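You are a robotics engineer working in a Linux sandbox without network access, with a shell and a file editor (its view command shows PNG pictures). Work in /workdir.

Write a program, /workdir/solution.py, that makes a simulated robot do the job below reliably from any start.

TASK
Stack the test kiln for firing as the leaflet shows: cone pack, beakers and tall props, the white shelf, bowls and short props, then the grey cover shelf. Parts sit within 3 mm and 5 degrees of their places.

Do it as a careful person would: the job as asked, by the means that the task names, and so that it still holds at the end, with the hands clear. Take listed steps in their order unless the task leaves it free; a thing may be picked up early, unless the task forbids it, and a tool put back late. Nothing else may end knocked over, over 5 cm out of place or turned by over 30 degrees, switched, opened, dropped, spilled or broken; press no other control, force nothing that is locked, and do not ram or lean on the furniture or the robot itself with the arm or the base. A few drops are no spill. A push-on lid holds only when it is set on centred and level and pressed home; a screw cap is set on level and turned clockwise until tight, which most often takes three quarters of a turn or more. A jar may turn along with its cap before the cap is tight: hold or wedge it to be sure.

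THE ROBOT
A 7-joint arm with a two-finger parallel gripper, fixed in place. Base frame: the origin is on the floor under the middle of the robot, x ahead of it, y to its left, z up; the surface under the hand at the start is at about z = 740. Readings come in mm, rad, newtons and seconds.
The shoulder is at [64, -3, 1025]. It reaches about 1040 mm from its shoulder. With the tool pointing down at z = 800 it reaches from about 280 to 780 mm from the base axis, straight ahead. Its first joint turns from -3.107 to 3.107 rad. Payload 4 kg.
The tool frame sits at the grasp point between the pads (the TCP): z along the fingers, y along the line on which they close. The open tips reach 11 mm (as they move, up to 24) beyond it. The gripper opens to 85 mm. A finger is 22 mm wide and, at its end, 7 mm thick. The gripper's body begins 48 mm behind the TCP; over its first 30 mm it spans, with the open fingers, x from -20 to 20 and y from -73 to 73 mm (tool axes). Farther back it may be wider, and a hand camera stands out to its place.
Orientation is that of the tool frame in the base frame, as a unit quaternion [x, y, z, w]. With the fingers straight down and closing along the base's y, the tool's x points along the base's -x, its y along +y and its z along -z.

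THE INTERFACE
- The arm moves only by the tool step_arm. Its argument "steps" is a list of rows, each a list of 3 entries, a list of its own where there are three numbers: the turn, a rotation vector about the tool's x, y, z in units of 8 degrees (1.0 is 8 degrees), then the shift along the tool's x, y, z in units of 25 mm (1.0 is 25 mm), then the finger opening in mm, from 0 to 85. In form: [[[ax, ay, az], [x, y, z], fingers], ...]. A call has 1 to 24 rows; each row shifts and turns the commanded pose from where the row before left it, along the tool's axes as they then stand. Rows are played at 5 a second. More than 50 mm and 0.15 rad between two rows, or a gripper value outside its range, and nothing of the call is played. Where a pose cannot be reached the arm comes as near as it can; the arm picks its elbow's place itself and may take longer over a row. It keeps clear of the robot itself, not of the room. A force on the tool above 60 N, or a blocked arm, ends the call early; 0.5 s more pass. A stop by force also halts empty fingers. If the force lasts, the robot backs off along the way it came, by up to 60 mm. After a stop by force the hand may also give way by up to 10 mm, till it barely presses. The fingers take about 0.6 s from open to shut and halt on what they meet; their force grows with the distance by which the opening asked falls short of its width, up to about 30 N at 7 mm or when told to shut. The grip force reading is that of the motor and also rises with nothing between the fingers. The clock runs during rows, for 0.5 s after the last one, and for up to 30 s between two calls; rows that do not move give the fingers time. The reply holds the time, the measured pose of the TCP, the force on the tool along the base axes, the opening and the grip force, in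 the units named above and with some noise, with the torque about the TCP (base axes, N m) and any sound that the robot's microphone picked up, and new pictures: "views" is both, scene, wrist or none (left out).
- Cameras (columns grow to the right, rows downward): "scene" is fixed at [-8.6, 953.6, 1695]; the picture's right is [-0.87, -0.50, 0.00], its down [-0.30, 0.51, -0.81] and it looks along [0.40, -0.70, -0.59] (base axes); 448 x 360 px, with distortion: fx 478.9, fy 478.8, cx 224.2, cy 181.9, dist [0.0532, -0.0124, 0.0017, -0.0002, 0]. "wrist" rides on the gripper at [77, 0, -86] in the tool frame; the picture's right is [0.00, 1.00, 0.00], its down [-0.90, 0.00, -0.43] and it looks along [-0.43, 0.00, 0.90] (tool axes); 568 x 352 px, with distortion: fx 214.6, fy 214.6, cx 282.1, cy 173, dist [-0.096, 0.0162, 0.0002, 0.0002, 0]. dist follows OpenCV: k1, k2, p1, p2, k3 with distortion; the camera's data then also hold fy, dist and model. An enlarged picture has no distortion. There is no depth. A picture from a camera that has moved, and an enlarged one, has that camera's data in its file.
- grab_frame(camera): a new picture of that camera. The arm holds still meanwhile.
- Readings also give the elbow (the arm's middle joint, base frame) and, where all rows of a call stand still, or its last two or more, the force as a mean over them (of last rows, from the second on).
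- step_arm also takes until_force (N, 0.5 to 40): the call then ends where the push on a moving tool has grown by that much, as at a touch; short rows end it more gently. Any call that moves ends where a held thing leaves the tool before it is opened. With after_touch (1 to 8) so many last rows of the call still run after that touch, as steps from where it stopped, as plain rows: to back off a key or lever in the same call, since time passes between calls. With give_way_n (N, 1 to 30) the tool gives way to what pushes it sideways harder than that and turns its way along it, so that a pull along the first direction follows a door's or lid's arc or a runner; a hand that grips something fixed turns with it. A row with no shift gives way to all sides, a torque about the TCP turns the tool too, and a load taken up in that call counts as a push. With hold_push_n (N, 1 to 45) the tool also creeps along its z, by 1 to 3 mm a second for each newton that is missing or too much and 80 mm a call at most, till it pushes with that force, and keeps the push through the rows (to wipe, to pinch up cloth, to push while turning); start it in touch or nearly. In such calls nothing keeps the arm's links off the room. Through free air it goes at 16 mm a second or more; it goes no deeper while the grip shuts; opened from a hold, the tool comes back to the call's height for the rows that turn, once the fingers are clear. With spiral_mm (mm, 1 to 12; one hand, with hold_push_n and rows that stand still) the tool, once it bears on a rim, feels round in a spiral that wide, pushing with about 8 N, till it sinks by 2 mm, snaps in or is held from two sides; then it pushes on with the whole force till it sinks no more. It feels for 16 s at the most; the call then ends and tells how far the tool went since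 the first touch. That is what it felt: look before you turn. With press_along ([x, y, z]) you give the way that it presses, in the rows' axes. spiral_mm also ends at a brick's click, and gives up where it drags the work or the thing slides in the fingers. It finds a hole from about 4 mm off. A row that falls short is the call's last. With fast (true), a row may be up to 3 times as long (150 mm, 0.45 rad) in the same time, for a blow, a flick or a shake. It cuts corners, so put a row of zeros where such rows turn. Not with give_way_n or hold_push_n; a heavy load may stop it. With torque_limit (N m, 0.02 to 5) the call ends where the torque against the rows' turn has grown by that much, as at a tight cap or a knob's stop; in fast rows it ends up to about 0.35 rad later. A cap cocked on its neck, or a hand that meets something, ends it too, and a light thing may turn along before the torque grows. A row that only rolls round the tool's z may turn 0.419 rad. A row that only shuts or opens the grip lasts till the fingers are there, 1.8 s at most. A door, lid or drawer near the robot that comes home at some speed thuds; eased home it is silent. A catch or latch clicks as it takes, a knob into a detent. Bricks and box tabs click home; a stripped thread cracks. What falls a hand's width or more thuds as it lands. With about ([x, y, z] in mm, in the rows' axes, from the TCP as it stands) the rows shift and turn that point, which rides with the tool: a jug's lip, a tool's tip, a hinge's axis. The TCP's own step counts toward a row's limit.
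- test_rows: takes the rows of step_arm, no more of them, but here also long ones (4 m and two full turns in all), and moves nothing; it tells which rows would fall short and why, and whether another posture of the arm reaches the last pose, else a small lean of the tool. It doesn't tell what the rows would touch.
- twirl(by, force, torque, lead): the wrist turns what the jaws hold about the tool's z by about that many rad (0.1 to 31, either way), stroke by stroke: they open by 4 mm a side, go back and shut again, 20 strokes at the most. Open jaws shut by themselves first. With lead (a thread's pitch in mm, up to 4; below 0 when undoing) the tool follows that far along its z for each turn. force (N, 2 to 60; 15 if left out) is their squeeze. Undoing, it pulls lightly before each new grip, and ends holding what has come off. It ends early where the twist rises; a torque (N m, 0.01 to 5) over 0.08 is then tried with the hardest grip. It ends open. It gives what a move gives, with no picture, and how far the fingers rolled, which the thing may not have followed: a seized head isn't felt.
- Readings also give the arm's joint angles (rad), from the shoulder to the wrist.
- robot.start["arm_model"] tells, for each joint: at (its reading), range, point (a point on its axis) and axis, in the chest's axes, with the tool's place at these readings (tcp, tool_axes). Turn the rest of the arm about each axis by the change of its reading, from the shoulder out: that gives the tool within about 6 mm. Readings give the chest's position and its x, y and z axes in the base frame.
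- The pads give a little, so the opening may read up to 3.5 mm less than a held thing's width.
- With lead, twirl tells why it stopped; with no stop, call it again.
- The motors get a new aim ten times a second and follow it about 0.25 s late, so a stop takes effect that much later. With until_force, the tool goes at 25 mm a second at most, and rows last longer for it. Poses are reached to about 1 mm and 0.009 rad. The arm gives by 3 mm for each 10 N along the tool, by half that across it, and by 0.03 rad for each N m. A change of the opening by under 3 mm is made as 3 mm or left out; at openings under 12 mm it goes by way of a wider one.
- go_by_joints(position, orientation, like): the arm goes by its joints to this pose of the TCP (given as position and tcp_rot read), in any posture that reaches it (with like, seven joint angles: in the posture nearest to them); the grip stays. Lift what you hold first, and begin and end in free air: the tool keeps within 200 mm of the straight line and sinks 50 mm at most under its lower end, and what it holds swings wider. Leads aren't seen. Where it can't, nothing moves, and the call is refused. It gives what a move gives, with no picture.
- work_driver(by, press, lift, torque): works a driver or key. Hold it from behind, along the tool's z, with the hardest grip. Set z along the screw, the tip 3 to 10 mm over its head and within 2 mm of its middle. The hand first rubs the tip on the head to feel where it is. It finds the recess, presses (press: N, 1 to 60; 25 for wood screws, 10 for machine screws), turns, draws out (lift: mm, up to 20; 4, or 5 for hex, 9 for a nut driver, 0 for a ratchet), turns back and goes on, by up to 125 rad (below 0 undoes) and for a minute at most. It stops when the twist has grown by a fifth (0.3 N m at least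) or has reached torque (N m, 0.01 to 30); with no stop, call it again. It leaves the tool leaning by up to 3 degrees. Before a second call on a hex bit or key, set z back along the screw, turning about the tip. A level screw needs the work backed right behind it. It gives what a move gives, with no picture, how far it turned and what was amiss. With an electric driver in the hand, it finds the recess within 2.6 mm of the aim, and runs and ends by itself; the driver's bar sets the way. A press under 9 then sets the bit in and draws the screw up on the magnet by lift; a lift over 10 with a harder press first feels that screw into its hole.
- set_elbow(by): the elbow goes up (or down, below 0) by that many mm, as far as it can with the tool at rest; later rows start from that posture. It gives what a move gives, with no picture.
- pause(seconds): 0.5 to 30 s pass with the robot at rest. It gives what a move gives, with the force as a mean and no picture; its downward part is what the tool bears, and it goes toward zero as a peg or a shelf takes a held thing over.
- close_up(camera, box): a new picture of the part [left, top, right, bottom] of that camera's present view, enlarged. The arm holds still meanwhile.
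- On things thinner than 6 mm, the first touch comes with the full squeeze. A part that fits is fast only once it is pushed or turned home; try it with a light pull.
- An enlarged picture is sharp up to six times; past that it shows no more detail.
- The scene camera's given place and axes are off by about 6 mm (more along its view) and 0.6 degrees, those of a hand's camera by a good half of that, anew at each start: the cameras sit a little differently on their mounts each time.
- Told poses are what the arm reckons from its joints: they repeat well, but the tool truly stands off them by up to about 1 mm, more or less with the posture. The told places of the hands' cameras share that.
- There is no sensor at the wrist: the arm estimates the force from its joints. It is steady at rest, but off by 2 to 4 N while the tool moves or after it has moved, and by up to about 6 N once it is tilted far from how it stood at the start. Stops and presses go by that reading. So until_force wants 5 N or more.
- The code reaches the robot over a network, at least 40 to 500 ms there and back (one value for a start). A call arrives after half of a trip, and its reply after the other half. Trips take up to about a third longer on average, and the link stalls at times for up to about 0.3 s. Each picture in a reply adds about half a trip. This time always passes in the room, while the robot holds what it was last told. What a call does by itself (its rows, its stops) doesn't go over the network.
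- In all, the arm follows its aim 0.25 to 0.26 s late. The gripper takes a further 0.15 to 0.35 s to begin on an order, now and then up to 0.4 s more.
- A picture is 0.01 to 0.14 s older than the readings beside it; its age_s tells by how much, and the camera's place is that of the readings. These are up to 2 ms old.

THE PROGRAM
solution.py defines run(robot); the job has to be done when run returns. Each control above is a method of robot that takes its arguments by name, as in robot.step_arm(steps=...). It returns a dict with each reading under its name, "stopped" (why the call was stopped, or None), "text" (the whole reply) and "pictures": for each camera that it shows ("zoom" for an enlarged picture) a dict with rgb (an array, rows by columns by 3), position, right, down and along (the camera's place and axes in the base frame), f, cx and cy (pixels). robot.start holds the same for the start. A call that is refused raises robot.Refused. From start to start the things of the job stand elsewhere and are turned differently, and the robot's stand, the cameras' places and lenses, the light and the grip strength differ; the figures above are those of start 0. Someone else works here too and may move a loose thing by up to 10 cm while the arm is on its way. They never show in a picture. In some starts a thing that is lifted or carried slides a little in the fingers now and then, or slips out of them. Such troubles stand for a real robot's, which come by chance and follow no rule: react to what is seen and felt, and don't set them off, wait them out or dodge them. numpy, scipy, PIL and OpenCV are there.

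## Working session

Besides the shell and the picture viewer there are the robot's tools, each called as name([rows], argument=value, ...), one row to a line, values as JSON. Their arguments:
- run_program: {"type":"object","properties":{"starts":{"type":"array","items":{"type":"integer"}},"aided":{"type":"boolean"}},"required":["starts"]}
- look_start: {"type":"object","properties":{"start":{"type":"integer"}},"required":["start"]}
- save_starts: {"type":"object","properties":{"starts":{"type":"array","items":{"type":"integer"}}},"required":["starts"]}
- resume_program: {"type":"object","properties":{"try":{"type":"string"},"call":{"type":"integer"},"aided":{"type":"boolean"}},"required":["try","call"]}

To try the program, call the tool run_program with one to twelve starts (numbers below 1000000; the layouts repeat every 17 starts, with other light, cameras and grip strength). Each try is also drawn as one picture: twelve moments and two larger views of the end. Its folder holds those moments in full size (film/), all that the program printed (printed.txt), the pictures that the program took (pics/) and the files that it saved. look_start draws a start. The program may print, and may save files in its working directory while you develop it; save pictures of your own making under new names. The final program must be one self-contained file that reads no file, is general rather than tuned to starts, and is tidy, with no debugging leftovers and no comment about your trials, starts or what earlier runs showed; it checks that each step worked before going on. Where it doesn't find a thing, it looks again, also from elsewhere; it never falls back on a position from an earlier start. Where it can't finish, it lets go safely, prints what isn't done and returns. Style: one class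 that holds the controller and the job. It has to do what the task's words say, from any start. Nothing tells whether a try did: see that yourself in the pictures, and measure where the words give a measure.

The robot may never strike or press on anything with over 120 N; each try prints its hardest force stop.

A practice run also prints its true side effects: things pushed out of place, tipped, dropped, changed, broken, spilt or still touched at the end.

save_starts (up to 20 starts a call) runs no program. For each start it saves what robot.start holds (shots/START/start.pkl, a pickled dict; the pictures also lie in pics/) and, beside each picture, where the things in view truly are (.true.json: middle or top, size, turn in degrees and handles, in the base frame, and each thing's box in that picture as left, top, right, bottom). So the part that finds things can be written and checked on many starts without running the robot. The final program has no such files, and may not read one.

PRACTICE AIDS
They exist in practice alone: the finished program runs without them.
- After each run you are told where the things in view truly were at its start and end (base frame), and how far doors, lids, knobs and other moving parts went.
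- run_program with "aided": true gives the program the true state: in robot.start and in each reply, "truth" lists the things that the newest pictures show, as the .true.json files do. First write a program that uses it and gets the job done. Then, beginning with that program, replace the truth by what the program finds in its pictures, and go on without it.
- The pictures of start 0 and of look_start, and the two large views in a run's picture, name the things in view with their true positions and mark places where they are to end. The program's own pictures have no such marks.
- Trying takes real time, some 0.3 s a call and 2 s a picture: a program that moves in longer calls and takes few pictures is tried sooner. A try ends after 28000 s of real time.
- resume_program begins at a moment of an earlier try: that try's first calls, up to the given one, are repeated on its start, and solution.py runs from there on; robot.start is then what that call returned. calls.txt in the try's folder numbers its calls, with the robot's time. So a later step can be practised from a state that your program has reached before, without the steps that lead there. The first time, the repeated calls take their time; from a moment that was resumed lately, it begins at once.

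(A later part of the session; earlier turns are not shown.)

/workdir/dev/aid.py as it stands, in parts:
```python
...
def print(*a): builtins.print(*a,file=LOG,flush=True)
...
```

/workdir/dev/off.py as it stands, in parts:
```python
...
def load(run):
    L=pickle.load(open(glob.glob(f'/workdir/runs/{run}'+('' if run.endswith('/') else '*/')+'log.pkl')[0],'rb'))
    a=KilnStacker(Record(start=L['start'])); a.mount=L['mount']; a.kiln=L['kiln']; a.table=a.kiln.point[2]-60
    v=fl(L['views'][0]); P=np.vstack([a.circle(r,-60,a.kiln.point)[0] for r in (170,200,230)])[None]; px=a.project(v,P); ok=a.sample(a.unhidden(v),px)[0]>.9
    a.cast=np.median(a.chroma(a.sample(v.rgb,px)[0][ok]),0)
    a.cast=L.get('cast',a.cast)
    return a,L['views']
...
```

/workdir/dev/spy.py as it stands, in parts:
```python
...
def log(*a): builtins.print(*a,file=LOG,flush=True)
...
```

```bash
cd /workdir; cat dev/spy.py dev/drop.py dev/f1.py dev/off.py dev/ev.py dev/fe.py dev/lv.py; ls runs; du -sh runs; df -h . | tail -1
```

```text
import pickle, time, builtins, traceback
LOG=open('log.txt','w')
def log(*a): builtins.print(*a,file=LOG,flush=True)
NAMES={'tall kiln prop':'tall prop','short kiln prop':'short prop','white kiln shelf':'white shelf','grey cover shelf':'grey shelf','small pink bowl':'bowl'}
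np.set_printoptions(precision=1,suppress=True,linewidth=200)
class Spy:
    def __init__(s,robot): s.r=robot; s.start=robot.start; s.Refused=robot.Refused; s.truth=[]; s.n=0
    def __getattr__(s,name):
        def f(**kw):
            r=getattr(s.r,name)(**kw); s.n+=1
            if r.get('truth') is not None and r.get('pictures'): s.truth=r['truth']
            extra=[l for l in r['text'].split('\n') if not l.startswith(('time_s','position','tcp_rot','wrist_','width','gripper_f','joint','elbow','chest','pictures','mean force','stops so far','stopped in'))]
            if name not in('close_up','set_elbow') and (r.get('stopped') or extra): log('   CALL',s.n,name,r.get('time_s'),(r.get('stopped') or '')[:90],extra,r.get('position'),r.get('joint angles'),r.get('width'),r.get('wrist_force'))
            return r
        return f
class Dev(KilnStacker):
    views=[]
    def look(s,points=None):
        v=KilnStacker.look(s,points); import sys
        d=Record(**{k:x for k,x in vars(v).items() if k not in('tone','clear','hue','saturation','colours')}); d.rgb=d.rgb.astype(np.uint8); d.truth=s.robot.truth; d.n=s.robot.n
        f=sys._getframe(1); f=f.f_back if f.f_code.co_name=='view_from' else f; f=f.f_back if f.f_code.co_name=='<listcomp>' else f
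        d.tag=f.f_code.co_name; d.things=[Record(kind=t.kind,point=t.point,turn=t.turn,placed=t.place is not None) for t in s.things]; d.held=s.held and Record(kind=s.held.thing.kind,point=s.held.point,turn=s.held.turn,width=s.held.width); d.rests=list(s.rests)
        s.views.append(d); return v
    def true(s,fit):
        c=[t for t in s.robot.truth if NAMES.get(t['name'],t['name'])==fit.kind]
        if not c: return ''
        m=s.middle(fit)+UP*{'white shelf':0,'grey shelf':-3.5}.get(fit.kind,0); t=min(c,key=lambda t:np.linalg.norm(np.array(t['centre'])-m))
        return f"| fit-true {m-t['centre']} tilt {t['tilt']} yaw {t['yaw']}"
    def note(s,what,a,b=None):
        tilt=lambda t:np.degrees(np.arccos(np.clip(t.turn[2,2],-1,1))); yaw=lambda t:np.degrees(np.arctan2(t.turn[1,0],t.turn[0,0]) if abs(t.turn[2,2])>.8 else np.arctan2(t.turn[1,2],t.turn[0,2]))
        n=s.robot.n; r=s.reading
        if what=='carry': log(f'{n} t={r["time_s"]} CARRY {a.kind} {a.point} tilt {tilt(a):.0f} yaw {yaw(a):.0f} -> {b.point} tilt {tilt(b):.0f}')
        elif what=='admit': log(f'  {n} admit {b} {a.kind} {a.point} tilt {tilt(a):.0f} yaw {yaw(a):.0f} like {a.likeness:.2f}/{a.seen:.1f}')
        elif what=='neighbour':
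            if b[1]>.3 and b[0]<.65: log(f'  {n} neighbour {a.kind} {a.point} like {b[0]:.2f}/{b[1]:.2f}',s.true(a))
        elif what=='covered':
            if b[1]>.02 and b[0]<.75: log(f'  {n} covered {a.kind} {a.point} share {b[0]:.2f}/{b[1]:.2f}',s.true(a))
        elif what=='shut': log(f'  {n} shut w={r["width"]} hand {np.degrees(s.pose()[3:])} F={r["wrist_force"]}')
        elif what=='down': log(f'  {n} down off {a.point-b.point} F={r["wrist_force"]} hand {np.degrees(s.pose()[3:])} J3={r["joint angles"][2]}')
        else: log(f'  {n} {what} {s.views[-1].tag} {a.kind} like {a.likeness:.2f}/{getattr(a,"seen",0):.1f} moved {a.point-b.point} turned {np.degrees(Rotation.from_matrix(a.turn@b.turn.T).as_rotvec())}',s.true(a))
def run(robot):
    a=Dev(Spy(robot)); t=time.time()
    try: a.run()
    except Exception: log(traceback.format_exc()); raise
    finally:
        pickle.dump(dict(views=a.views,mount=a.mount,kiln=a.kiln,cast=a.cast,start={k:v for k,v in robot.start.items()}),open('log.pkl','wb')); log('real',round(time.time()-t),'cpu',round(time.process_time()),'kiln',a.kiln and a.kiln.point)


class Dropper(Dev):
    def __init__(s,robot):
        Dev.__init__(s,robot); s.rng=np.random.default_rng(int(robot.start['pictures']['wrist']['rgb'].sum())+SEED); s.count=0
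        s.when=set(s.rng.choice(DROP_AMONG,DROPS,replace=False).tolist()); log('DROPS at',s.when); s.armed=False
    def carry(s,thing,place):
        s.armed=s.count in s.when; s.count+=1
        Dev.carry(s,thing,place)
    def play(s,poses,**o):
        if s.armed and s.held and len(poses)>9 and not o:
            s.armed=False; k=int(s.rng.integers(2,min(len(poses)-3,20))); point,turn=np.array(s.reading['position']),s.measured_turn(); rows=[]
            for i,pose in enumerate(poses[:k+3]):
                goal=s.turn_of(pose); rows.append([(Rotation.from_matrix(turn.T@goal).as_rotvec()/(8*DEG)).tolist(),(turn.T@(pose[:3]-point)/25).tolist(),0.0 if i<k else min(85,s.held.width+12)]); point,turn=pose[:3],goal
            s.reading=s.robot.step_arm(steps=rows); s.reading=s.robot.pause(seconds=0.5); log('   DROPPED',s.held.thing.kind,s.reading['position'])
            s.fingers(0.0); return False
        return Dev.play(s,poses,**o)
Dev0=Dev
def run(robot):
    a=Dropper(Spy(robot)); t=time.time()
    try: a.run()
    except Exception: log(traceback.format_exc()); raise
    finally:
        pickle.dump(dict(views=a.views,mount=a.mount,kiln=a.kiln,cast=a.cast,start={k:v for k,v in robot.start.items()}),open('log.pkl','wb')); log('real',round(time.time()-t),'cpu',round(time.process_time()),'kiln',a.kiln and a.kiln.point)
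exec(open('/workdir/dev/off.py').read())
from multiprocessing import Pool
def one(run):
    a,V=load(run); out=[]; i=0
    a.lay_out()
    while i<len(V):
        if V[i].tag!='survey': i+=1; continue
        S=V[i:i+6]; i+=6
        if any(v.tag!='survey' for v in S) or len(out)>1: continue
        a.things=[Record(kind=t.kind,point=t.point,turn=t.turn,place=None,doubted=False,inspected=True) for t in S[0].things]; a.rests=S[0].rests; a.begun=bool(a.things)
        T=[t for v in S for t in v.truth]; o=[]
        def note(w,f,ok):
            if w=='admit' and ok:
                d=min([np.linalg.norm(a.middle(f)-t['centre']) for t in T if NAMES.get(t['name'],t['name'])==f.kind]+[999])
                if S[0].things or d>4.5 or f.likeness<.87: o.append(f"{f.kind} {f.likeness:.2f}/{f.seen:.1f} d{d:.1f}"+('' if f.turn[2,2]>.99 else ' LYING'))
        a.note=note; t0=time.time(); a.review([a.develop(fl(v)) for v in S]); out.append(f"{run} {S[0].n} {time.time()-t0:.0f}s {a.missing()} "+' | '.join(o))
    return '\n'.join(out)
with Pool(2) as p: print('\n'.join(p.map(one,[d.split('/')[-2]+'/' for d in sorted(glob.glob(f'/workdir/runs/{sys.argv[1]}*/'))])))
import sys,glob,pickle,time
sys.path.insert(0,'/workdir'); sys.path.insert(0,'/workdir/dev')
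from sheet import sheet
exec(open('/workdir/dev/all.py').read())
np.set_printoptions(precision=2,suppress=True,linewidth=200)
NAMES={'tall kiln prop':'tall prop','short kiln prop':'short prop','white kiln shelf':'white shelf','grey cover shelf':'grey shelf','small pink bowl':'bowl'}
RUNS=['006','007']+['012_start%d/'%k for k in (1,2,3,7,13,16)]
def load(run):
    L=pickle.load(open(glob.glob(f'/workdir/runs/{run}'+('' if run.endswith('/') else '*/')+'log.pkl')[0],'rb'))
    a=KilnStacker(Record(start=L['start'])); a.mount=L['mount']; a.kiln=L['kiln']; a.table=a.kiln.point[2]-60
    v=fl(L['views'][0]); P=np.vstack([a.circle(r,-60,a.kiln.point)[0] for r in (170,200,230)])[None]; px=a.project(v,P); ok=a.sample(a.unhidden(v),px)[0]>.9
    a.cast=np.median(a.chroma(a.sample(v.rgb,px)[0][ok]),0)
    a.cast=L.get('cast',a.cast)
    return a,L['views']
def fl(v):
    w=Record(**vars(v)); w.rgb=v.rgb.astype(np.float32); return w
def truth(a,v):
    out=[]
    for t in v.truth:
        n=NAMES.get(t['name'],t['name'])
        if n in KINDS: out.append(Record(kind=n,point=np.array([*t['centre'][:2],t['foot_top_z'][0]+7*('shelf' in n)]),turn=a.spin((t['yaw']+90*('shelf' in n))*DEG),tilt=t['tilt'],done=False))
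    return out

def draw(a,v,things,scale=1.5,col=(0,255,0),im=None):
    if im is None: im=cv2.resize(v.rgb[...,::-1].astype(np.uint8),None,fx=scale,fy=scale,interpolation=cv2.INTER_CUBIC)
    for t in things:
        e=a.contour(t,v,a.obstacles(getattr(t,'orig',t))); px=a.project(v,e.points); c=a.sample(a.unhidden(v),px[None])[0]
        for p,w,k in zip(px,e.weight,c):
            if w>0 and k>.5: cv2.circle(im,tuple(np.rint(((p+.5)*scale-.5)*8).astype(int)),6,col,-1,cv2.LINE_AA,3)
    return im
import sys,glob,pickle,re,numpy as np
from types import SimpleNamespace as Record
NAMES={'tall kiln prop':'tall prop','short kiln prop':'short prop','white kiln shelf':'white shelf','grey cover shelf':'grey shelf','small pink bowl':'bowl'}
for d in sorted(glob.glob(f'/workdir/runs/{sys.argv[1]}*/')):
    txt=open(d+'log.txt').read(); print('==',d.split('/')[-2],txt.count('CARRY'),'carries',open(d+'printed.txt').read().strip().split('\n')[-1][:60],txt.strip().split('\n')[-1][:20])
    for l in txt.split('\n'):
        m=re.search(r'(held|update) (\w+) (.*) like ([\d.]+)/([\d.]+) moved \[(.*?)\] turned \[(.*?)\]',l)
        if m:
            mv=np.linalg.norm(np.array(m[6].split(),float)); tr=np.linalg.norm(np.array(m[7].split(),float)); lk=float(m[4])
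            if m[1]=='held' and (mv>3.5 or tr>3 or lk<.6) or m[2] in('approach','carry','inspect') and (lk<.7 or mv>(2.2 if m[2]=='carry' else 5)) or len(sys.argv)>2 and (lk<.65 or mv>3): print(l[:170])
        elif 'left the tool' in l or 'Traceback' in l or 'Error' in l or 'neighbour' in l and float(l.split('like ')[1][:4])<.5 or 'CALL' in l and ('short' in l or 'block' in l or 'reach' in l): print(l[:200])
import sys,glob,pickle,numpy as np
from types import SimpleNamespace as Record
np.set_printoptions(precision=1,suppress=True,linewidth=220)
NAMES={'tall kiln prop':'tall prop','short kiln prop':'short prop','white kiln shelf':'white shelf','grey cover shelf':'grey shelf','small pink bowl':'bowl'}
PL=[('cone pack',0,0,823),('blue beaker',-64,0,829),('yellow beaker',32,55.4,829),('green beaker',32,-55.4,829),('tall prop',76,0,837),('tall prop',-38,65.8,837),('tall prop',-38,-65.8,837),('white shelf',0,0,878),
 ('bowl',34.3,59.4,899),('bowl',-68.6,0,899),('bowl',34.3,-59.4,899),('short prop',76,0,908),('short prop',-38,65.8,908),('short prop',-38,-65.8,908),('grey shelf',0,0,934)]
A=[];K=[]
for d in sorted(glob.glob(f'/workdir/runs/{sys.argv[1]}*/')):
    L=pickle.load(open(d+'log.pkl','rb')); ky=min([-280,-180,-80,20,70,120],key=lambda k:abs(k-L['kiln'].point[1])); E=np.full((15,4),np.nan)
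    for v in L['views']:
        for i,(n,x,y,z) in enumerate(PL):
            c=[t for t in v.truth if NAMES.get(t['name'],t['name'])==n and np.linalg.norm(np.array(t['centre'])-[640+x,ky+y,z])<12]
            if c: E[i]=[*(np.array(c[0]['centre'])-[640+x,ky+y,z]),(c[0]['yaw']+90+60)%120-60 if 'shelf' in n else c[0]['yaw']+90 if 'pack' in n else c[0]['tilt']]
    e=np.linalg.norm(E[:,:2],axis=1); A.append(E); k=L['kiln'].point-[640,ky,800]; K.append(k)
    print(d.split('/')[-2],'ky',ky,'kiln',k,'mount',L['mount'][:3],'err',e,'ang',np.nanmax(abs(E[:,3])))
A=np.array(A)
for i,p in enumerate(PL): print(p[:3],np.nanmean(A[:,i],0),np.nanstd(A[:,i],0))
print(L['views'][-1].truth[0])
import pickle,sys,cv2,numpy as np
sys.path.insert(0,'/workdir'); from sheet import sheet
def load(run):
    import glob
    return pickle.load(open(glob.glob(f'/workdir/runs/{run}*/log.pkl')[0],'rb'))
def show(views,out='/workdir/v/a.png',cols=3,scale=1.0):
    sheet([v.rgb[...,::-1].astype(np.uint8).copy() for v in views],out,cols,scale,[f'{v.n} {v.tag}' for v in views])
if __name__=='__main__':
    L=load(sys.argv[1]); import re
    V=[v for v in L['views'] if re.search(sys.argv[2],f'{v.n} {v.tag}')]
    show(V,cols=int(sys.argv[3]) if len(sys.argv)>3 else 3,scale=float(sys.argv[4]) if len(sys.argv)>4 else 1); print(len(V))
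002_start1
003_start0
004_start0
005_start0
006_start0
007_start5
008_start5
009_start5
010_start0
011_start16
012_start1
012_start13
012_start16
012_start2
012_start3
012_start7
013_start0
014_start0
014_start1
015_start13
015_start16
015_start21
015_start22
015_start23
015_start25
015_start26
015_start27
015_start28
015_start29
015_start31
015_start7
016_start34
016_start35
016_start36
016_start37
016_start38
016_start39
016_start40
016_start41
016_start42
016_start43
016_start44
016_start45
017_start46
017_start47
017_start48
017_start49
017_start50
017_start51
017_start52
017_start53
017_start54
017_start55
017_start56
017_start57
018_start49
018_start52
018_start56
018_start58
018_start59
018_start60
018_start61
018_start62
018_start63
018_start64
018_start65
018_start66
7.3G	runs
/dev/vda        252G  8.7G   73G  11% /
```

```bash
cd /workdir; grep -n 'admit\|inspect\|CARRY' runs/018_start49/log.txt | head -70 | cut -c1-210
```

```text
2:  30 admit True white shelf [764.5  85.3 770.4] tilt 0 yaw 0 like 0.97/3.5
3:  30 admit True grey shelf [ 756.7 -395.8  770.4] tilt 0 yaw -5 like 0.96/3.9
4:  30 admit False grey shelf [826.3 -30.4 769.6] tilt 2 yaw 74 like 0.50/3.0
5:  30 admit False grey shelf [791.  -51.6 900.3] tilt 1 yaw 30 like 0.43/2.2
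6:  30 admit False grey shelf [ 467.  -749.   898.3] tilt 1 yaw 16 like 0.22/1.0
7:  30 admit False grey shelf [ 764.2 -258.4  902. ] tilt 1 yaw -2 like 0.43/2.6
8:  30 admit True blue beaker [598.5   4.8 740.4] tilt 0 yaw 0 like 0.98/3.0
9:  30 admit True yellow beaker [642.7 265.2 740.4] tilt 0 yaw 0 like 0.98/3.0
10:  30 admit True green beaker [560.6 105.4 740.4] tilt 0 yaw 0 like 0.97/3.0
11:  30 admit True tall prop [332.4  28.4 740.4] tilt 0 yaw 0 like 0.98/2.0
12:  30 admit True tall prop [462.5 215.7 740.4] tilt 0 yaw 0 like 0.98/2.2
13:  30 admit True tall prop [411.1 -99.  740.4] tilt 0 yaw 0 like 0.98/3.0
14:  30 admit True short prop [ 591.2 -392.7  740.4] tilt 0 yaw 0 like 0.98/3.0
15:  30 admit True short prop [ 569.6 -487.6  740.4] tilt 0 yaw 0 like 0.98/3.0
16:  30 admit False tall prop [462.6 215.8 740.4] tilt 0 yaw 0 like 0.97/1.5
17:  30 admit True short prop [ 583.5 -337.7  740.4] tilt 0 yaw 0 like 0.96/3.0
18:  30 admit True bowl [ 460.7 -247.   740.4] tilt 0 yaw 0 like 0.95/3.0
19:  30 admit True bowl [ 617.7 -579.8  740.4] tilt 0 yaw 0 like 0.97/3.0
20:  30 admit True bowl [ 793.4 -139.7  740.4] tilt 0 yaw 0 like 0.94/2.8
21:  30 admit True cone pack [ 780.9 -160.4  740.4] tilt 0 yaw 65 like 0.81/1.5
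22:  30 admit False cone pack [ 337.7 -428.5  740.4] tilt 0 yaw -8 like 0.78/2.8
23:  30 admit False cone pack [ 337.7 -428.5  740.4] tilt 0 yaw -8 like 0.78/2.8
24:  30 admit False cone pack [ 774.6 -130.6  740.4] tilt 0 yaw 166 like 0.80/1.1
25:  30 admit False cone pack [761.6 107.1 740.4] tilt 0 yaw 121 like 0.85/0.4
26:  30 admit False cone pack [ 783.7 -421.8  740.4] tilt 0 yaw 49 like 0.75/0.6
27:  30 admit False cone pack [948.7 290.1 740.4] tilt 0 yaw 75 like 0.64/1.9
28:  30 admit False cone pack [740.3 153.7 740.4] tilt 0 yaw 102 like 0.72/0.3
29:  30 admit False cone pack [ 615.9 -575.4  740.4] tilt 0 yaw 22 like 0.64/1.1
30:  30 admit False cone pack [730.1  15.  779.4] tilt 0 yaw 17 like 0.55/2.3
31:  30 admit False cone pack [845.   69.8 779.4] tilt 0 yaw 78 like 0.54/1.9
32:  30 admit False cone pack [723.8  12.4 779.4] tilt 0 yaw 12 like 0.53/2.7
33:  30 admit False cone pack [719.3 146.7 779.4] tilt 0 yaw 75 like 0.52/2.7
34:  30 admit False cone pack [ 715.5 -193.3  800.4] tilt 0 yaw 0 like 0.51/2.3
35:  30 admit False cone pack [845.8  67.7 779.4] tilt 0 yaw 80 like 0.51/1.9
36:  30 admit False cone pack [729.4 129.4 779.4] tilt 0 yaw -3 like 0.49/2.6
37:  30 admit False cone pack [ 605.8 -250.5  800.4] tilt 0 yaw 1 like 0.48/2.7
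38:  30 admit False cone pack [ 594.2 -392.7  740.4] tilt 0 yaw 73 like 0.50/1.2
39:  30 admit False cone pack [ 607.7 -238.6  800.4] tilt 0 yaw 101 like 0.45/2.9
40:  30 admit False cone pack [ 598.2 -250.8  800.4] tilt 0 yaw 0 like 0.45/2.7
41:  30 admit False cone pack [ 602.6 -126.7  800.4] tilt 0 yaw 70 like 0.44/2.8
42:  30 admit False cone pack [ 606.9 -118.1  800.4] tilt 0 yaw 87 like 0.43/2.7
43:  30 admit False cone pack [ 709.  -178.4  800.4] tilt 0 yaw 85 like 0.43/2.6
44:  30 admit False cone pack [789.4  75.2 779.4] tilt 0 yaw 104 like 0.41/2.0
45:  30 admit False cone pack [ 774.4 -394.3  779.4] tilt 0 yaw 41 like 0.41/3.0
46:  30 admit False cone pack [ 647.3 -205.7  800.4] tilt 0 yaw 159 like 0.32/3.0
47:  30 admit False cone pack [405.8 -98.2 740.4] tilt 0 yaw 104 like 0.35/1.0
48:  30 admit False cone pack [321.2  31.4 740.4] tilt 0 yaw 22 like 0.19/0.5
49:  34 update inspect cone pack like 0.55/1.0 moved [-1.4  0.7  0. ] turned [ 0.   0.  -3.1] | fit-true [442.5 269.4   0.4] tilt 0 yaw 173.0
59:  39 admit False cone pack [729.9  96.9 740.4] tilt 0 yaw 60 like 0.86/0.3
60:  39 admit True cone pack [ 770.7 -145.9  740.4] tilt 0 yaw 112 like 0.78/1.0
61:  39 admit False cone pack [ 769.2 -146.6  740.4] tilt 0 yaw 105 like 0.77/0.9
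62:  39 admit False cone pack [ 770.4 -140.6  740.4] tilt 0 yaw 114 like 0.74/0.9
63:  39 admit False cone pack [ 783.1 -420.9  740.4] tilt 0 yaw 44 like 0.73/0.4
64:  39 admit False cone pack [767.9 117.1 740.4] tilt 0 yaw 173 like 0.71/0.4
65:  39 admit False cone pack [ 616.9 -581.9  740.4] tilt 0 yaw 60 like 0.69/0.4
66:  39 admit False cone pack [949.4 287.8 740.4] tilt 0 yaw 69 like 0.62/1.0
67:  39 admit False cone pack [849.   67.5 779.4] tilt 0 yaw 77 like 0.56/1.9
68:  39 admit False cone pack [ 619.6 -577.2  740.4] tilt 0 yaw 159 like 0.64/0.4
69:  39 admit False cone pack [726.9  -2.9 779.4] tilt 0 yaw 146 like 0.54/2.0
70:  39 admit False cone pack [720.8 129.  779.4] tilt 0 yaw 99 like 0.52/1.9
71:  39 admit False cone pack [ 721.  -175.2  800.4] tilt 0 yaw 167 like 0.52/1.8
72:  39 admit False cone pack [ 721.  -175.2  800.4] tilt 0 yaw 167 like 0.52/1.8
73:  39 admit False cone pack [ 624.4 -108.5  800.4] tilt 0 yaw 109 like 0.53/1.4
74:  39 admit False cone pack [ 624.4 -108.5  800.4] tilt 0 yaw 109 like 0.53/1.4
75:  39 admit False cone pack [736.7  77.9 779.4] tilt 0 yaw 70 like 0.51/1.7
76:  39 admit False cone pack [ 619.  -233.   800.4] tilt 0 yaw 171 like 0.49/1.5
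77:  39 admit False cone pack [ 620.2 -244.2  800.4] tilt 0 yaw 40 like 0.49/1.6
78:  39 admit False cone pack [789.6  91.6 779.4] tilt 0 yaw 144 like 0.49/2.0
79:  39 admit False cone pack [ 759.7 -398.9  779.4] tilt 0 yaw 81 like 0.41/2.0
80:  39 admit False cone pack [ 590.8 -397.4  740.4] tilt 0 yaw 27 like 0.45/0.5
```

```bash
cd /workdir; awk '$1>=310 && $1<=350 || /CALL 3[1-4]/' runs/018_start62/log.txt | cut -c1-220; sed -n 325,345p runs/018_start62/calls.txt | cut -c1-200
```

```text
  311 update approach short prop like 0.95/1.0 moved [ 0.  -0.1  0. ] turned [0. 0. 0.] | fit-true [-0.1 -0.3 -0.4] tilt 0 yaw 128.0
  314 shut w=25.6 hand [-40.1  -0.    0. ] F=[0.3, -0.3, 0.6]
  318 held measure_held short prop like 0.88/0.0 moved [-0.5 -0.7  0.2] turned [-0.1  0.1 -0. ] | fit-true [-0.7 -0.9 -0.4] tilt 0 yaw 159.0
  319 down off [ 0.4 -0.4  0. ] F=[1.2, -0.5, 0.5] hand [-9.8  0.1  0.2] J3=-0.047
  322 update carry short prop like 0.84/0.8 moved [ 0.6 -0.2  0. ] turned [0. 0. 0.] | fit-true [-0.4 -0.6 -0.4] tilt 0 yaw 159.0
322 t=554.6 CARRY short prop [ 604.4 -417.7  739.6] tilt 0 yaw 0 -> [ 601.9 -246.   882.6] tilt 0
  325 update approach short prop like 0.95/1.0 moved [ 0.  -0.2  0. ] turned [0. 0. 0.] | fit-true [ 0.4 -0.9 -0.4] tilt 0 yaw -55.0
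  328 shut w=25.6 hand [-30.3  -0.2   0.1] F=[0.1, 0.0, -1.1]
  332 held measure_held short prop like 0.81/0.0 moved [-0.2 -0.1  0.2] turned [ 0.4 -0.2  0. ] | fit-true [ 0.5 -0.2 -0.6] tilt 1 yaw -46.0
  333 down off [ 0.3 -0.2  0.3] F=[0.6, -0.3, 0.8] hand [-19.7  -0.1   0. ] J3=-0.016
  336 update carry short prop like 0.86/0.8 moved [-0.8  0.3  0. ] turned [0. 0. 0.] | fit-true [ 0.1 -0.7 -0.4] tilt 0 yaw -49.0
  343 update check_stack white shelf like 0.86/2.4 moved [-1.   0.1  0. ] turned [ 0.  -0.   0.3] | fit-true [ 0.4 -0.4  0.1] tilt 0 yaw -90.0
  343 update check_stack short prop like 0.92/2.5 moved [-1.8 -0.2  0. ] turned [0. 0. 0.] | fit-true [ 0.9 -0.8 -0.4] tilt 0 yaw 158.0
  343 update check_stack short prop like 0.92/2.5 moved [ 0.3 -0.3  0. ] turned [0. 0. 0.] | fit-true [ 0.4 -1.  -0.4] tilt 0 yaw -49.0
  343 update check_stack short prop like 0.92/2.5 moved [-0.6 -0.3  0. ] turned [0. 0. 0.] | fit-true [-0.  -0.6 -0.4] tilt 0 yaw 98.0
  343 update check_stack bowl like 0.96/2.9 moved [-7.4  8.2  0. ] turned [0. 0. 0.] | fit-true [ 0.7 -0.5 -0.4] tilt 0 yaw -41.0
  343 update check_stack bowl like 0.93/2.9 moved [-1.2  0.   0. ] turned [0. 0. 0.] | fit-true [-0.3 -1.1 -0.4] tilt 0 yaw -155.0
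  343 update check_stack bowl like 0.68/3.0 moved [-8.  -2.9  0. ] turned [0. 0. 0.] | fit-true [ 3.7 -0.3 -0.4] tilt 0 yaw 5.0
343 t=591.0 CARRY bowl [ 666.7 -243.3  882.6] tilt 0 yaw 30 -> [ 571.3 -180.3  882.6] tilt 0
  346 update approach bowl like 0.91/1.0 moved [-3.3 -0.2  0. ] turned [0. 0. 0.] | fit-true [ 0.4 -0.5 -0.4] tilt 0 yaw 5.0
  349 shut w=44.0 hand [-0.   0.1 -0.5] F=[0.4, -0.6, -0.3]
325 559.6 s close_up
326 559.9 s close_up
327 562.5 s step_arm
328 564.3 s step_arm
329 566.1 s step_arm
330 570.0 s step_arm
331 570.1 s close_up
332 570.3 s close_up
333 573.0 s step_arm
334 574.5 s step_arm
335 576.6 s step_arm
336 576.7 s close_up
337 579.4 s step_arm
338 579.5 s close_up
339 583.6 s step_arm
340 583.8 s close_up
341 587.4 s set_elbow
342 591.0 s step_arm
343 591.1 s close_up
344 594.0 s step_arm
345 595.2 s step_arm
```

```bash
cd /workdir; cat > dev/g1.py <<'E'
import pickle,sys,numpy as np
from types import SimpleNamespace as Record
L=pickle.load(open('/workdir/runs/018_start62/log.pkl','rb'))
for v in L['views']:
    if 320<=v.n<=343:
        print(v.n,v.tag,np.round(v.tcp),'; '.join(f"{t['name'][:12]} {t['centre']} y{t['yaw']:.0f} t{t['tilt']}" for t in v.truth if np.hypot(t['centre'][0]-640,t['centre'][1]+180)<130 and t['centre'][2]>800))
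E
python3 dev/g1.py; ls runs/018_start62 runs/018_start62/film; grep -n DROP runs/018_start62/log.txt
```

```text
322 carry [ 603. -114.  976.] tall kiln pr [603.0, -114.0, 837.0] y179 t0; tall kiln pr [603.0, -246.0, 837.0] y179 t0; tall kiln pr [716.0, -180.0, 837.0] y-35 t0; short kiln p [716.0, -181.0, 908.0] y99 t0; short kiln p [604.0, -114.0, 908.0] y159 t0; white kiln s [641.0, -180.0, 878.0] y-90 t0; blue beaker [576.0, -180.0, 829.0] y163 t0; small pink b [674.0, -240.0, 899.0] y7 t0; green beaker [673.0, -235.0, 829.0] y-139 t0; small pink b [572.0, -179.0, 899.0] y-41 t0; yellow beake [672.0, -124.0, 829.0] y-123 t0; small pink b [675.0, -121.0, 899.0] y-154 t0; cone pack [641.0, -179.0, 823.0] y-90 t0
325 approach [ 603. -418.  820.] tall kiln pr [603.0, -114.0, 837.0] y179 t0; tall kiln pr [603.0, -246.0, 837.0] y179 t0; tall kiln pr [716.0, -180.0, 837.0] y-35 t0; short kiln p [716.0, -181.0, 908.0] y99 t0; short kiln p [604.0, -114.0, 908.0] y159 t0; white kiln s [641.0, -180.0, 878.0] y-90 t0; blue beaker [576.0, -180.0, 829.0] y163 t0; small pink b [674.0, -240.0, 899.0] y7 t0; green beaker [673.0, -235.0, 829.0] y-139 t0; small pink b [572.0, -179.0, 899.0] y-41 t0; yellow beake [672.0, -124.0, 829.0] y-123 t0; small pink b [675.0, -121.0, 899.0] y-154 t0; cone pack [641.0, -179.0, 823.0] y-90 t0
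326 neighbours_unmoved [ 603. -418.  820.] tall kiln pr [603.0, -114.0, 837.0] y179 t0; tall kiln pr [603.0, -246.0, 837.0] y179 t0; tall kiln pr [716.0, -180.0, 837.0] y-35 t0; short kiln p [716.0, -181.0, 908.0] y99 t0; short kiln p [604.0, -114.0, 908.0] y159 t0; white kiln s [641.0, -180.0, 878.0] y-90 t0; blue beaker [576.0, -180.0, 829.0] y163 t0; small pink b [674.0, -240.0, 899.0] y7 t0; green beaker [673.0, -235.0, 829.0] y-139 t0; small pink b [572.0, -179.0, 899.0] y-41 t0; yellow beake [672.0, -124.0, 829.0] y-123 t0; small pink b [675.0, -121.0, 899.0] y-154 t0; cone pack [641.0, -179.0, 823.0] y-90 t0
331 neighbours_unmoved [ 602. -246.  958.] tall kiln pr [603.0, -114.0, 837.0] y179 t0; tall kiln pr [603.0, -246.0, 837.0] y179 t0; tall kiln pr [716.0, -180.0, 837.0] y-35 t0; short kiln p [716.0, -181.0, 908.0] y99 t0; short kiln p [601.0, -246.0, 938.0] y-46 t1; short kiln p [604.0, -114.0, 908.0] y159 t0; white kiln s [641.0, -180.0, 878.0] y-90 t0; blue beaker [576.0, -180.0, 829.0] y163 t0; small pink b [674.0, -240.0, 899.0] y7 t0; green beaker [673.0, -235.0, 829.0] y-139 t0; small pink b [572.0, -179.0, 899.0] y-41 t0; yellow beake [672.0, -124.0, 829.0] y-123 t0; small pink b [675.0, -121.0, 899.0] y-154 t0; cone pack [641.0, -179.0, 823.0] y-90 t0
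332 measure_held [ 602. -246.  958.] tall kiln pr [603.0, -114.0, 837.0] y179 t0; tall kiln pr [603.0, -246.0, 837.0] y179 t0; tall kiln pr [716.0, -180.0, 837.0] y-35 t0; short kiln p [716.0, -181.0, 908.0] y99 t0; short kiln p [601.0, -246.0, 938.0] y-46 t1; short kiln p [604.0, -114.0, 908.0] y159 t0; white kiln s [641.0, -180.0, 878.0] y-90 t0; blue beaker [576.0, -180.0, 829.0] y163 t0; small pink b [674.0, -240.0, 899.0] y7 t0; green beaker [673.0, -235.0, 829.0] y-139 t0; small pink b [572.0, -179.0, 899.0] y-41 t0; yellow beake [672.0, -124.0, 829.0] y-123 t0; small pink b [675.0, -121.0, 899.0] y-154 t0; cone pack [641.0, -179.0, 823.0] y-90 t0
336 carry [ 602. -246.  976.] tall kiln pr [603.0, -114.0, 837.0] y179 t0; tall kiln pr [602.0, -246.0, 837.0] y175 t0; tall kiln pr [716.0, -180.0, 837.0] y-35 t0; short kiln p [716.0, -181.0, 908.0] y98 t0; short kiln p [601.0, -245.0, 908.0] y-49 t0; short kiln p [601.0, -114.0, 908.0] y158 t0; white kiln s [639.0, -180.0, 878.0] y-90 t0; blue beaker [576.0, -180.0, 829.0] y163 t0; small pink b [663.0, -243.0, 899.0] y5 t0; green beaker [673.0, -235.0, 829.0] y-139 t0; small pink b [564.0, -171.0, 899.0] y-41 t0; yellow beake [672.0, -124.0, 829.0] y-123 t0; small pink b [674.0, -121.0, 899.0] y-155 t0; cone pack [641.0, -179.0, 823.0] y-90 t0
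338 check_stack [652.  31. 996.] tall kiln pr [603.0, -114.0, 837.0] y179 t0; tall kiln pr [602.0, -246.0, 837.0] y175 t0; tall kiln pr [716.0, -180.0, 837.0] y-35 t0; short kiln p [716.0, -181.0, 908.0] y98 t0; short kiln p [601.0, -245.0, 908.0] y-49 t0; short kiln p [601.0, -114.0, 908.0] y158 t0; white kiln s [639.0, -180.0, 878.0] y-90 t0; blue beaker [576.0, -180.0, 829.0] y163 t0; small pink b [663.0, -243.0, 899.0] y5 t0; green beaker [673.0, -235.0, 829.0] y-139 t0; small pink b [564.0, -171.0, 899.0] y-41 t0; yellow beake [672.0, -124.0, 829.0] y-123 t0; small pink b [674.0, -121.0, 899.0] y-155 t0; cone pack [641.0, -179.0, 823.0] y-90 t0
340 check_stack [ 444. -159.  988.] tall kiln pr [603.0, -114.0, 837.0] y179 t0; tall kiln pr [602.0, -246.0, 837.0] y175 t0; tall kiln pr [716.0, -180.0, 837.0] y-35 t0; short kiln p [716.0, -181.0, 908.0] y98 t0; short kiln p [601.0, -245.0, 908.0] y-49 t0; short kiln p [601.0, -114.0, 908.0] y158 t0; white kiln s [639.0, -180.0, 878.0] y-90 t0; blue beaker [576.0, -180.0, 829.0] y163 t0; small pink b [663.0, -243.0, 899.0] y5 t0; green beaker [673.0, -235.0, 829.0] y-139 t0; small pink b [564.0, -171.0, 899.0] y-41 t0; yellow beake [672.0, -124.0, 829.0] y-123 t0; small pink b [674.0, -121.0, 899.0] y-155 t0; cone pack [641.0, -179.0, 823.0] y-90 t0
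343 check_stack [ 529. -363.  996.] tall kiln pr [603.0, -114.0, 837.0] y179 t0; tall kiln pr [602.0, -246.0, 837.0] y175 t0; tall kiln pr [716.0, -180.0, 837.0] y-35 t0; short kiln p [716.0, -181.0, 908.0] y98 t0; short kiln p [601.0, -245.0, 908.0] y-49 t0; short kiln p [601.0, -114.0, 908.0] y158 t0; white kiln s [639.0, -180.0, 878.0] y-90 t0; blue beaker [576.0, -180.0, 829.0] y163 t0; small pink b [663.0, -243.0, 899.0] y5 t0; green beaker [673.0, -235.0, 829.0] y-139 t0; small pink b [564.0, -171.0, 899.0] y-41 t0; yellow beake [672.0, -124.0, 829.0] y-123 t0; small pink b [674.0, -121.0, 899.0] y-155 t0; cone pack [641.0, -179.0, 823.0] y-90 t0
runs/018_start62:
calls.txt
film
film.png
log.pkl
log.txt
pics
printed.txt
solution.py

runs/018_start62/film:
00_0s.png
01_45s.png
02_100s.png
03_131s.png
04_196s.png
05_273s.png
06_377s.png
07_521s.png
08_722s.png
09_845s.png
10_991s.png
11_1099s.png
1:DROPS at {11}
178:   DROPPED bowl [536.2, -403.1, 953.6]
```

```bash
cd /workdir; cp -r dev dev_bak_018; grep -h 'update inspect cone pack' runs/01[5-8]*/log.txt | sed 's/.*like //' | cut -c1-130 | sort | head -40; grep -h 'admit True cone pack' runs/01[5-8]*/log.txt | sed 's/.*tilt/tilt/' | awk '{print $2,$6}' | sort -k2 | tr '\n' ';'
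```

```text
0.20/1.9 moved [-1.8 -2.1  0. ] turned [  0.   0. 179.] | fit-true [  24.7 -358.9  -59.5] tilt 0 yaw -93.0
0.21/2.0 moved [-0.5 -0.6  0. ] turned [0.  0.  1.6] | fit-true [295.6 121.8 -59.5] tilt 0 yaw -93.0
0.23/2.0 moved [-0.   2.6  0. ] turned [0.  0.  0.8] | fit-true [294.5 145.7 -59.5] tilt 0 yaw -93.0
0.28/2.0 moved [-0.4  9.5  0. ] turned [  -0.    -0.  -178.1] | fit-true [297.  149.8 -59.5] tilt 0 yaw -93.0
0.30/2.0 moved [-9.1 10.4  0. ] turned [ 0.   0.  -2.9] | fit-true [285.4 153.8 -59.5] tilt 0 yaw -93.0
0.32/1.9 moved [ 0.  -0.3  0. ] turned [  0.   0. 180.] | fit-true [ 238.9 -177.7  -59.5] tilt 0 yaw -93.0
0.39/1.7 moved [ 8.7 -6.   0. ] turned [0.  0.  0.6] | fit-true [ 237.4 -196.9  -59.5] tilt 0 yaw -93.0
0.41/2.0 moved [-0.5  0.8  0. ] turned [  0.   0. 178.] | fit-true [ 4.   2.7 12.7] tilt 90 yaw 127.0
0.42/1.0 moved [-9.6 -4.3  0. ] turned [0.  0.  0.5] | fit-true [   8.3 -389.5  -59.5] tilt 0 yaw -93.0
0.43/2.0 moved [ -6.4 -10.2   0. ] turned [0. 0. 1.] | fit-true [284.8 207.7 -59.5] tilt 0 yaw -93.0
0.44/2.0 moved [0.5 0.4 0. ] turned [0. 0. 2.] | fit-true [12.8  8.4 12.7] tilt 90 yaw 127.0
0.45/2.0 moved [ 0.2 -0.   0. ] turned [  0.    0.  179.2] | fit-true [12.9  8.2 12.7] tilt 90 yaw 127.0
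0.45/2.0 moved [ 0.2 -0.   0. ] turned [ 0.   0.  -0.9] | fit-true [13.   8.5 12.7] tilt 90 yaw 127.0
0.45/2.0 moved [ 0.2 -0.3  0. ] turned [0.  0.  1.1] | fit-true [12.8  8.3 12.7] tilt 90 yaw 127.0
0.45/2.0 moved [ 0.4 -0.   0. ] turned [ 0.  0. -1.] | fit-true [12.7  8.4 12.7] tilt 90 yaw 127.0
0.45/2.0 moved [-0.2 -0.3  0. ] turned [ 0.   0.  -4.6] | fit-true [12.7  8.4 12.7] tilt 90 yaw 127.0
0.45/2.0 moved [0.3 0.3 0. ] turned [  0.    0.  178.5] | fit-true [12.9  8.5 12.7] tilt 90 yaw 127.0
0.45/2.0 moved [0.3 0.4 0. ] turned [0.  0.  0.2] | fit-true [12.8  8.5 12.7] tilt 90 yaw 127.0
0.45/2.0 moved [0.3 0.6 0. ] turned [  0.    0.  178.1] | fit-true [12.8  8.6 12.7] tilt 90 yaw 127.0
0.45/2.0 moved [0.4 0.1 0. ] turned [ 0.   0.  -0.4] | fit-true [12.8  8.7 12.7] tilt 90 yaw 127.0
0.45/2.0 moved [0.4 0.2 0. ] turned [ 0.   0.  -0.7] | fit-true [12.9  8.5 12.7] tilt 90 yaw 127.0
0.45/2.0 moved [0.4 0.3 0. ] turned [  -0.    -0.  -178.8] | fit-true [12.9  8.8 12.7] tilt 90 yaw 127.0
0.45/2.0 moved [0.4 0.3 0. ] turned [0.  0.  1.2] | fit-true [12.8  8.5 12.7] tilt 90 yaw 127.0
0.45/2.0 moved [0.4 0.4 0. ] turned [  0.    0.  178.9] | fit-true [12.8  8.7 12.7] tilt 90 yaw 127.0
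0.45/2.0 moved [0.4 0.4 0. ] turned [  0.    0.  179.2] | fit-true [13.1  8.6 12.7] tilt 90 yaw 127.0
0.45/2.0 moved [0.4 0.5 0. ] turned [  0.    0.  177.3] | fit-true [12.9  8.7 12.7] tilt 90 yaw 127.0
0.45/2.0 moved [0.5 0.2 0. ] turned [  -0.   -0. -180.] | fit-true [13.   8.6 12.7] tilt 90 yaw 127.0
0.45/2.0 moved [0.5 0.3 0. ] turned [ 0.   0.  -0.6] | fit-true [12.7  8.4 12.7] tilt 90 yaw 127.0
0.45/2.0 moved [0.6 0.1 0. ] turned [ 0.   0.  -0.6] | fit-true [12.8  8.4 12.7] tilt 90 yaw 127.0
0.45/2.0 moved [0.6 0.2 0. ] turned [  0.    0.  178.8] | fit-true [12.9  8.6 12.7] tilt 90 yaw 127.0
0.45/2.0 moved [0.6 0.7 0. ] turned [  0.    0.  178.7] | fit-true [13.1  8.7 12.7] tilt 90 yaw 127.0
0.45/2.0 moved [0.7 0.2 0. ] turned [ 0.   0.  -1.1] | fit-true [13.1  8.5 12.7] tilt 90 yaw 127.0
0.45/2.0 moved [0.7 0.3 0. ] turned [  -0.    -0.  -179.4] | fit-true [12.9  8.4 12.7] tilt 90 yaw 127.0
0.45/2.0 moved [0.7 0.3 0. ] turned [  0.    0.  178.1] | fit-true [12.9  8.7 12.7] tilt 90 yaw 127.0
0.45/2.0 moved [0.7 0.6 0. ] turned [0.  0.  0.7] | fit-true [12.8  8.5 12.7] tilt 90 yaw 127.0
0.45/2.0 moved [0.8 0.2 0. ] turned [0.  0.  0.8] | fit-true [12.9  8.5 12.7] tilt 90 yaw 127.0
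0.46/1.8 moved [ 1.9 -9.7  0. ] turned [ 0.  0. -1.] | fit-true [ 236.9 -199.8  -59.5] tilt 0 yaw -93.0
0.46/2.0 moved [ 0.4 -0.2  0. ] turned [ 0.   0.  -0.7] | fit-true [12.8  8.3 12.7] tilt 90 yaw 127.0
0.46/2.0 moved [ 0.5 -0.1  0. ] turned [ 0.   0.  -0.4] | fit-true [12.9  8.3 12.7] tilt 90 yaw 127.0
0.46/2.0 moved [-0.1  0.2  0. ] turned [ 0.   0.  -1.2] | fit-true [11.8  7.5 12.7] tilt 90 yaw 127.0
0 0.60/1.5;0 0.60/2.0;0 0.61/0.5;0 0.61/2.0;0 0.61/2.0;0 0.62/1.9;0 0.62/2.0;0 0.62/2.0;0 0.62/2.0;0 0.63/1.6;0 0.63/2.0;0 0.63/2.0;0 0.63/2.0;0 0.63/2.0;0 0.63/2.0;0 0.63/2.0;0 0.63/2.0;0 0.63/2.0;0 0.63/2.0;0 0.63/2.0;0 0.63/2.0;0 0.63/2.0;0 0.63/2.0;0 0.64/1.4;0 0.64/1.9;0 0.64/2.0;0 0.64/2.0;0 0.64/2.0;0 0.64/2.0;0 0.64/2.0;0 0.64/2.0;0 0.64/2.0;0 0.64/2.0;0 0.64/2.0;0 0.64/2.0;0 0.64/2.0;0 0.64/2.0;0 0.64/2.0;0 0.64/2.0;0 0.64/2.0;0 0.64/2.0;0 0.64/2.0;0 0.65/2.0;0 0.65/2.0;0 0.65/2.0;0 0.65/2.0;0 0.65/2.0;0 0.65/2.0;0 0.65/2.0;0 0.65/2.0;0 0.66/0.8;0 0.68/3.0;0 0.69/0.8;0 0.69/2.0;0 0.69/2.0;0 0.69/2.0;0 0.69/3.0;0 0.70/1.9;0 0.71/3.0;90 0.72/0.8;0 0.72/2.3;0 0.72/2.5;0 0.74/3.0;0 0.76/3.0;0 0.77/3.0;0 0.78/1.0;0 0.78/2.0;0 0.78/2.1;0 0.79/2.8;0 0.80/2.0;0 0.80/2.0;0 0.80/3.0;0 0.80/3.0;0 0.81/1.5;0 0.82/2.6;0 0.82/2.7;0 0.82/2.9;0 0.82/2.9;0 0.82/3.0;0 0.82/3.0;0 0.82/3.0;0 0.83/3.0;0 0.84/2.7;0 0.84/3.0;0 0.84/3.0;0 0.84/3.0;0 0.85/3.0;0 0.85/3.0;0 0.85/3.0;0 0.85/3.0;90 0.86/1.0;0 0.86/2.7;0 0.86/3.0;0 0.86/3.0;0 0.87/0.4;0 0.87/3.0;0 0.88/2.7;0 0.88/2.9;0 0.88/3.0;0 0.88/3.0;0 0.88/3.0;0 0.89/2.7;0 0.89/3.0;0 0.90/3.0;0 0.90/3.0;0 0.90/3.0;0 0.90/3.0;0 0.91/3.0;0 0.91/3.0;90 0.97/2.0;
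```

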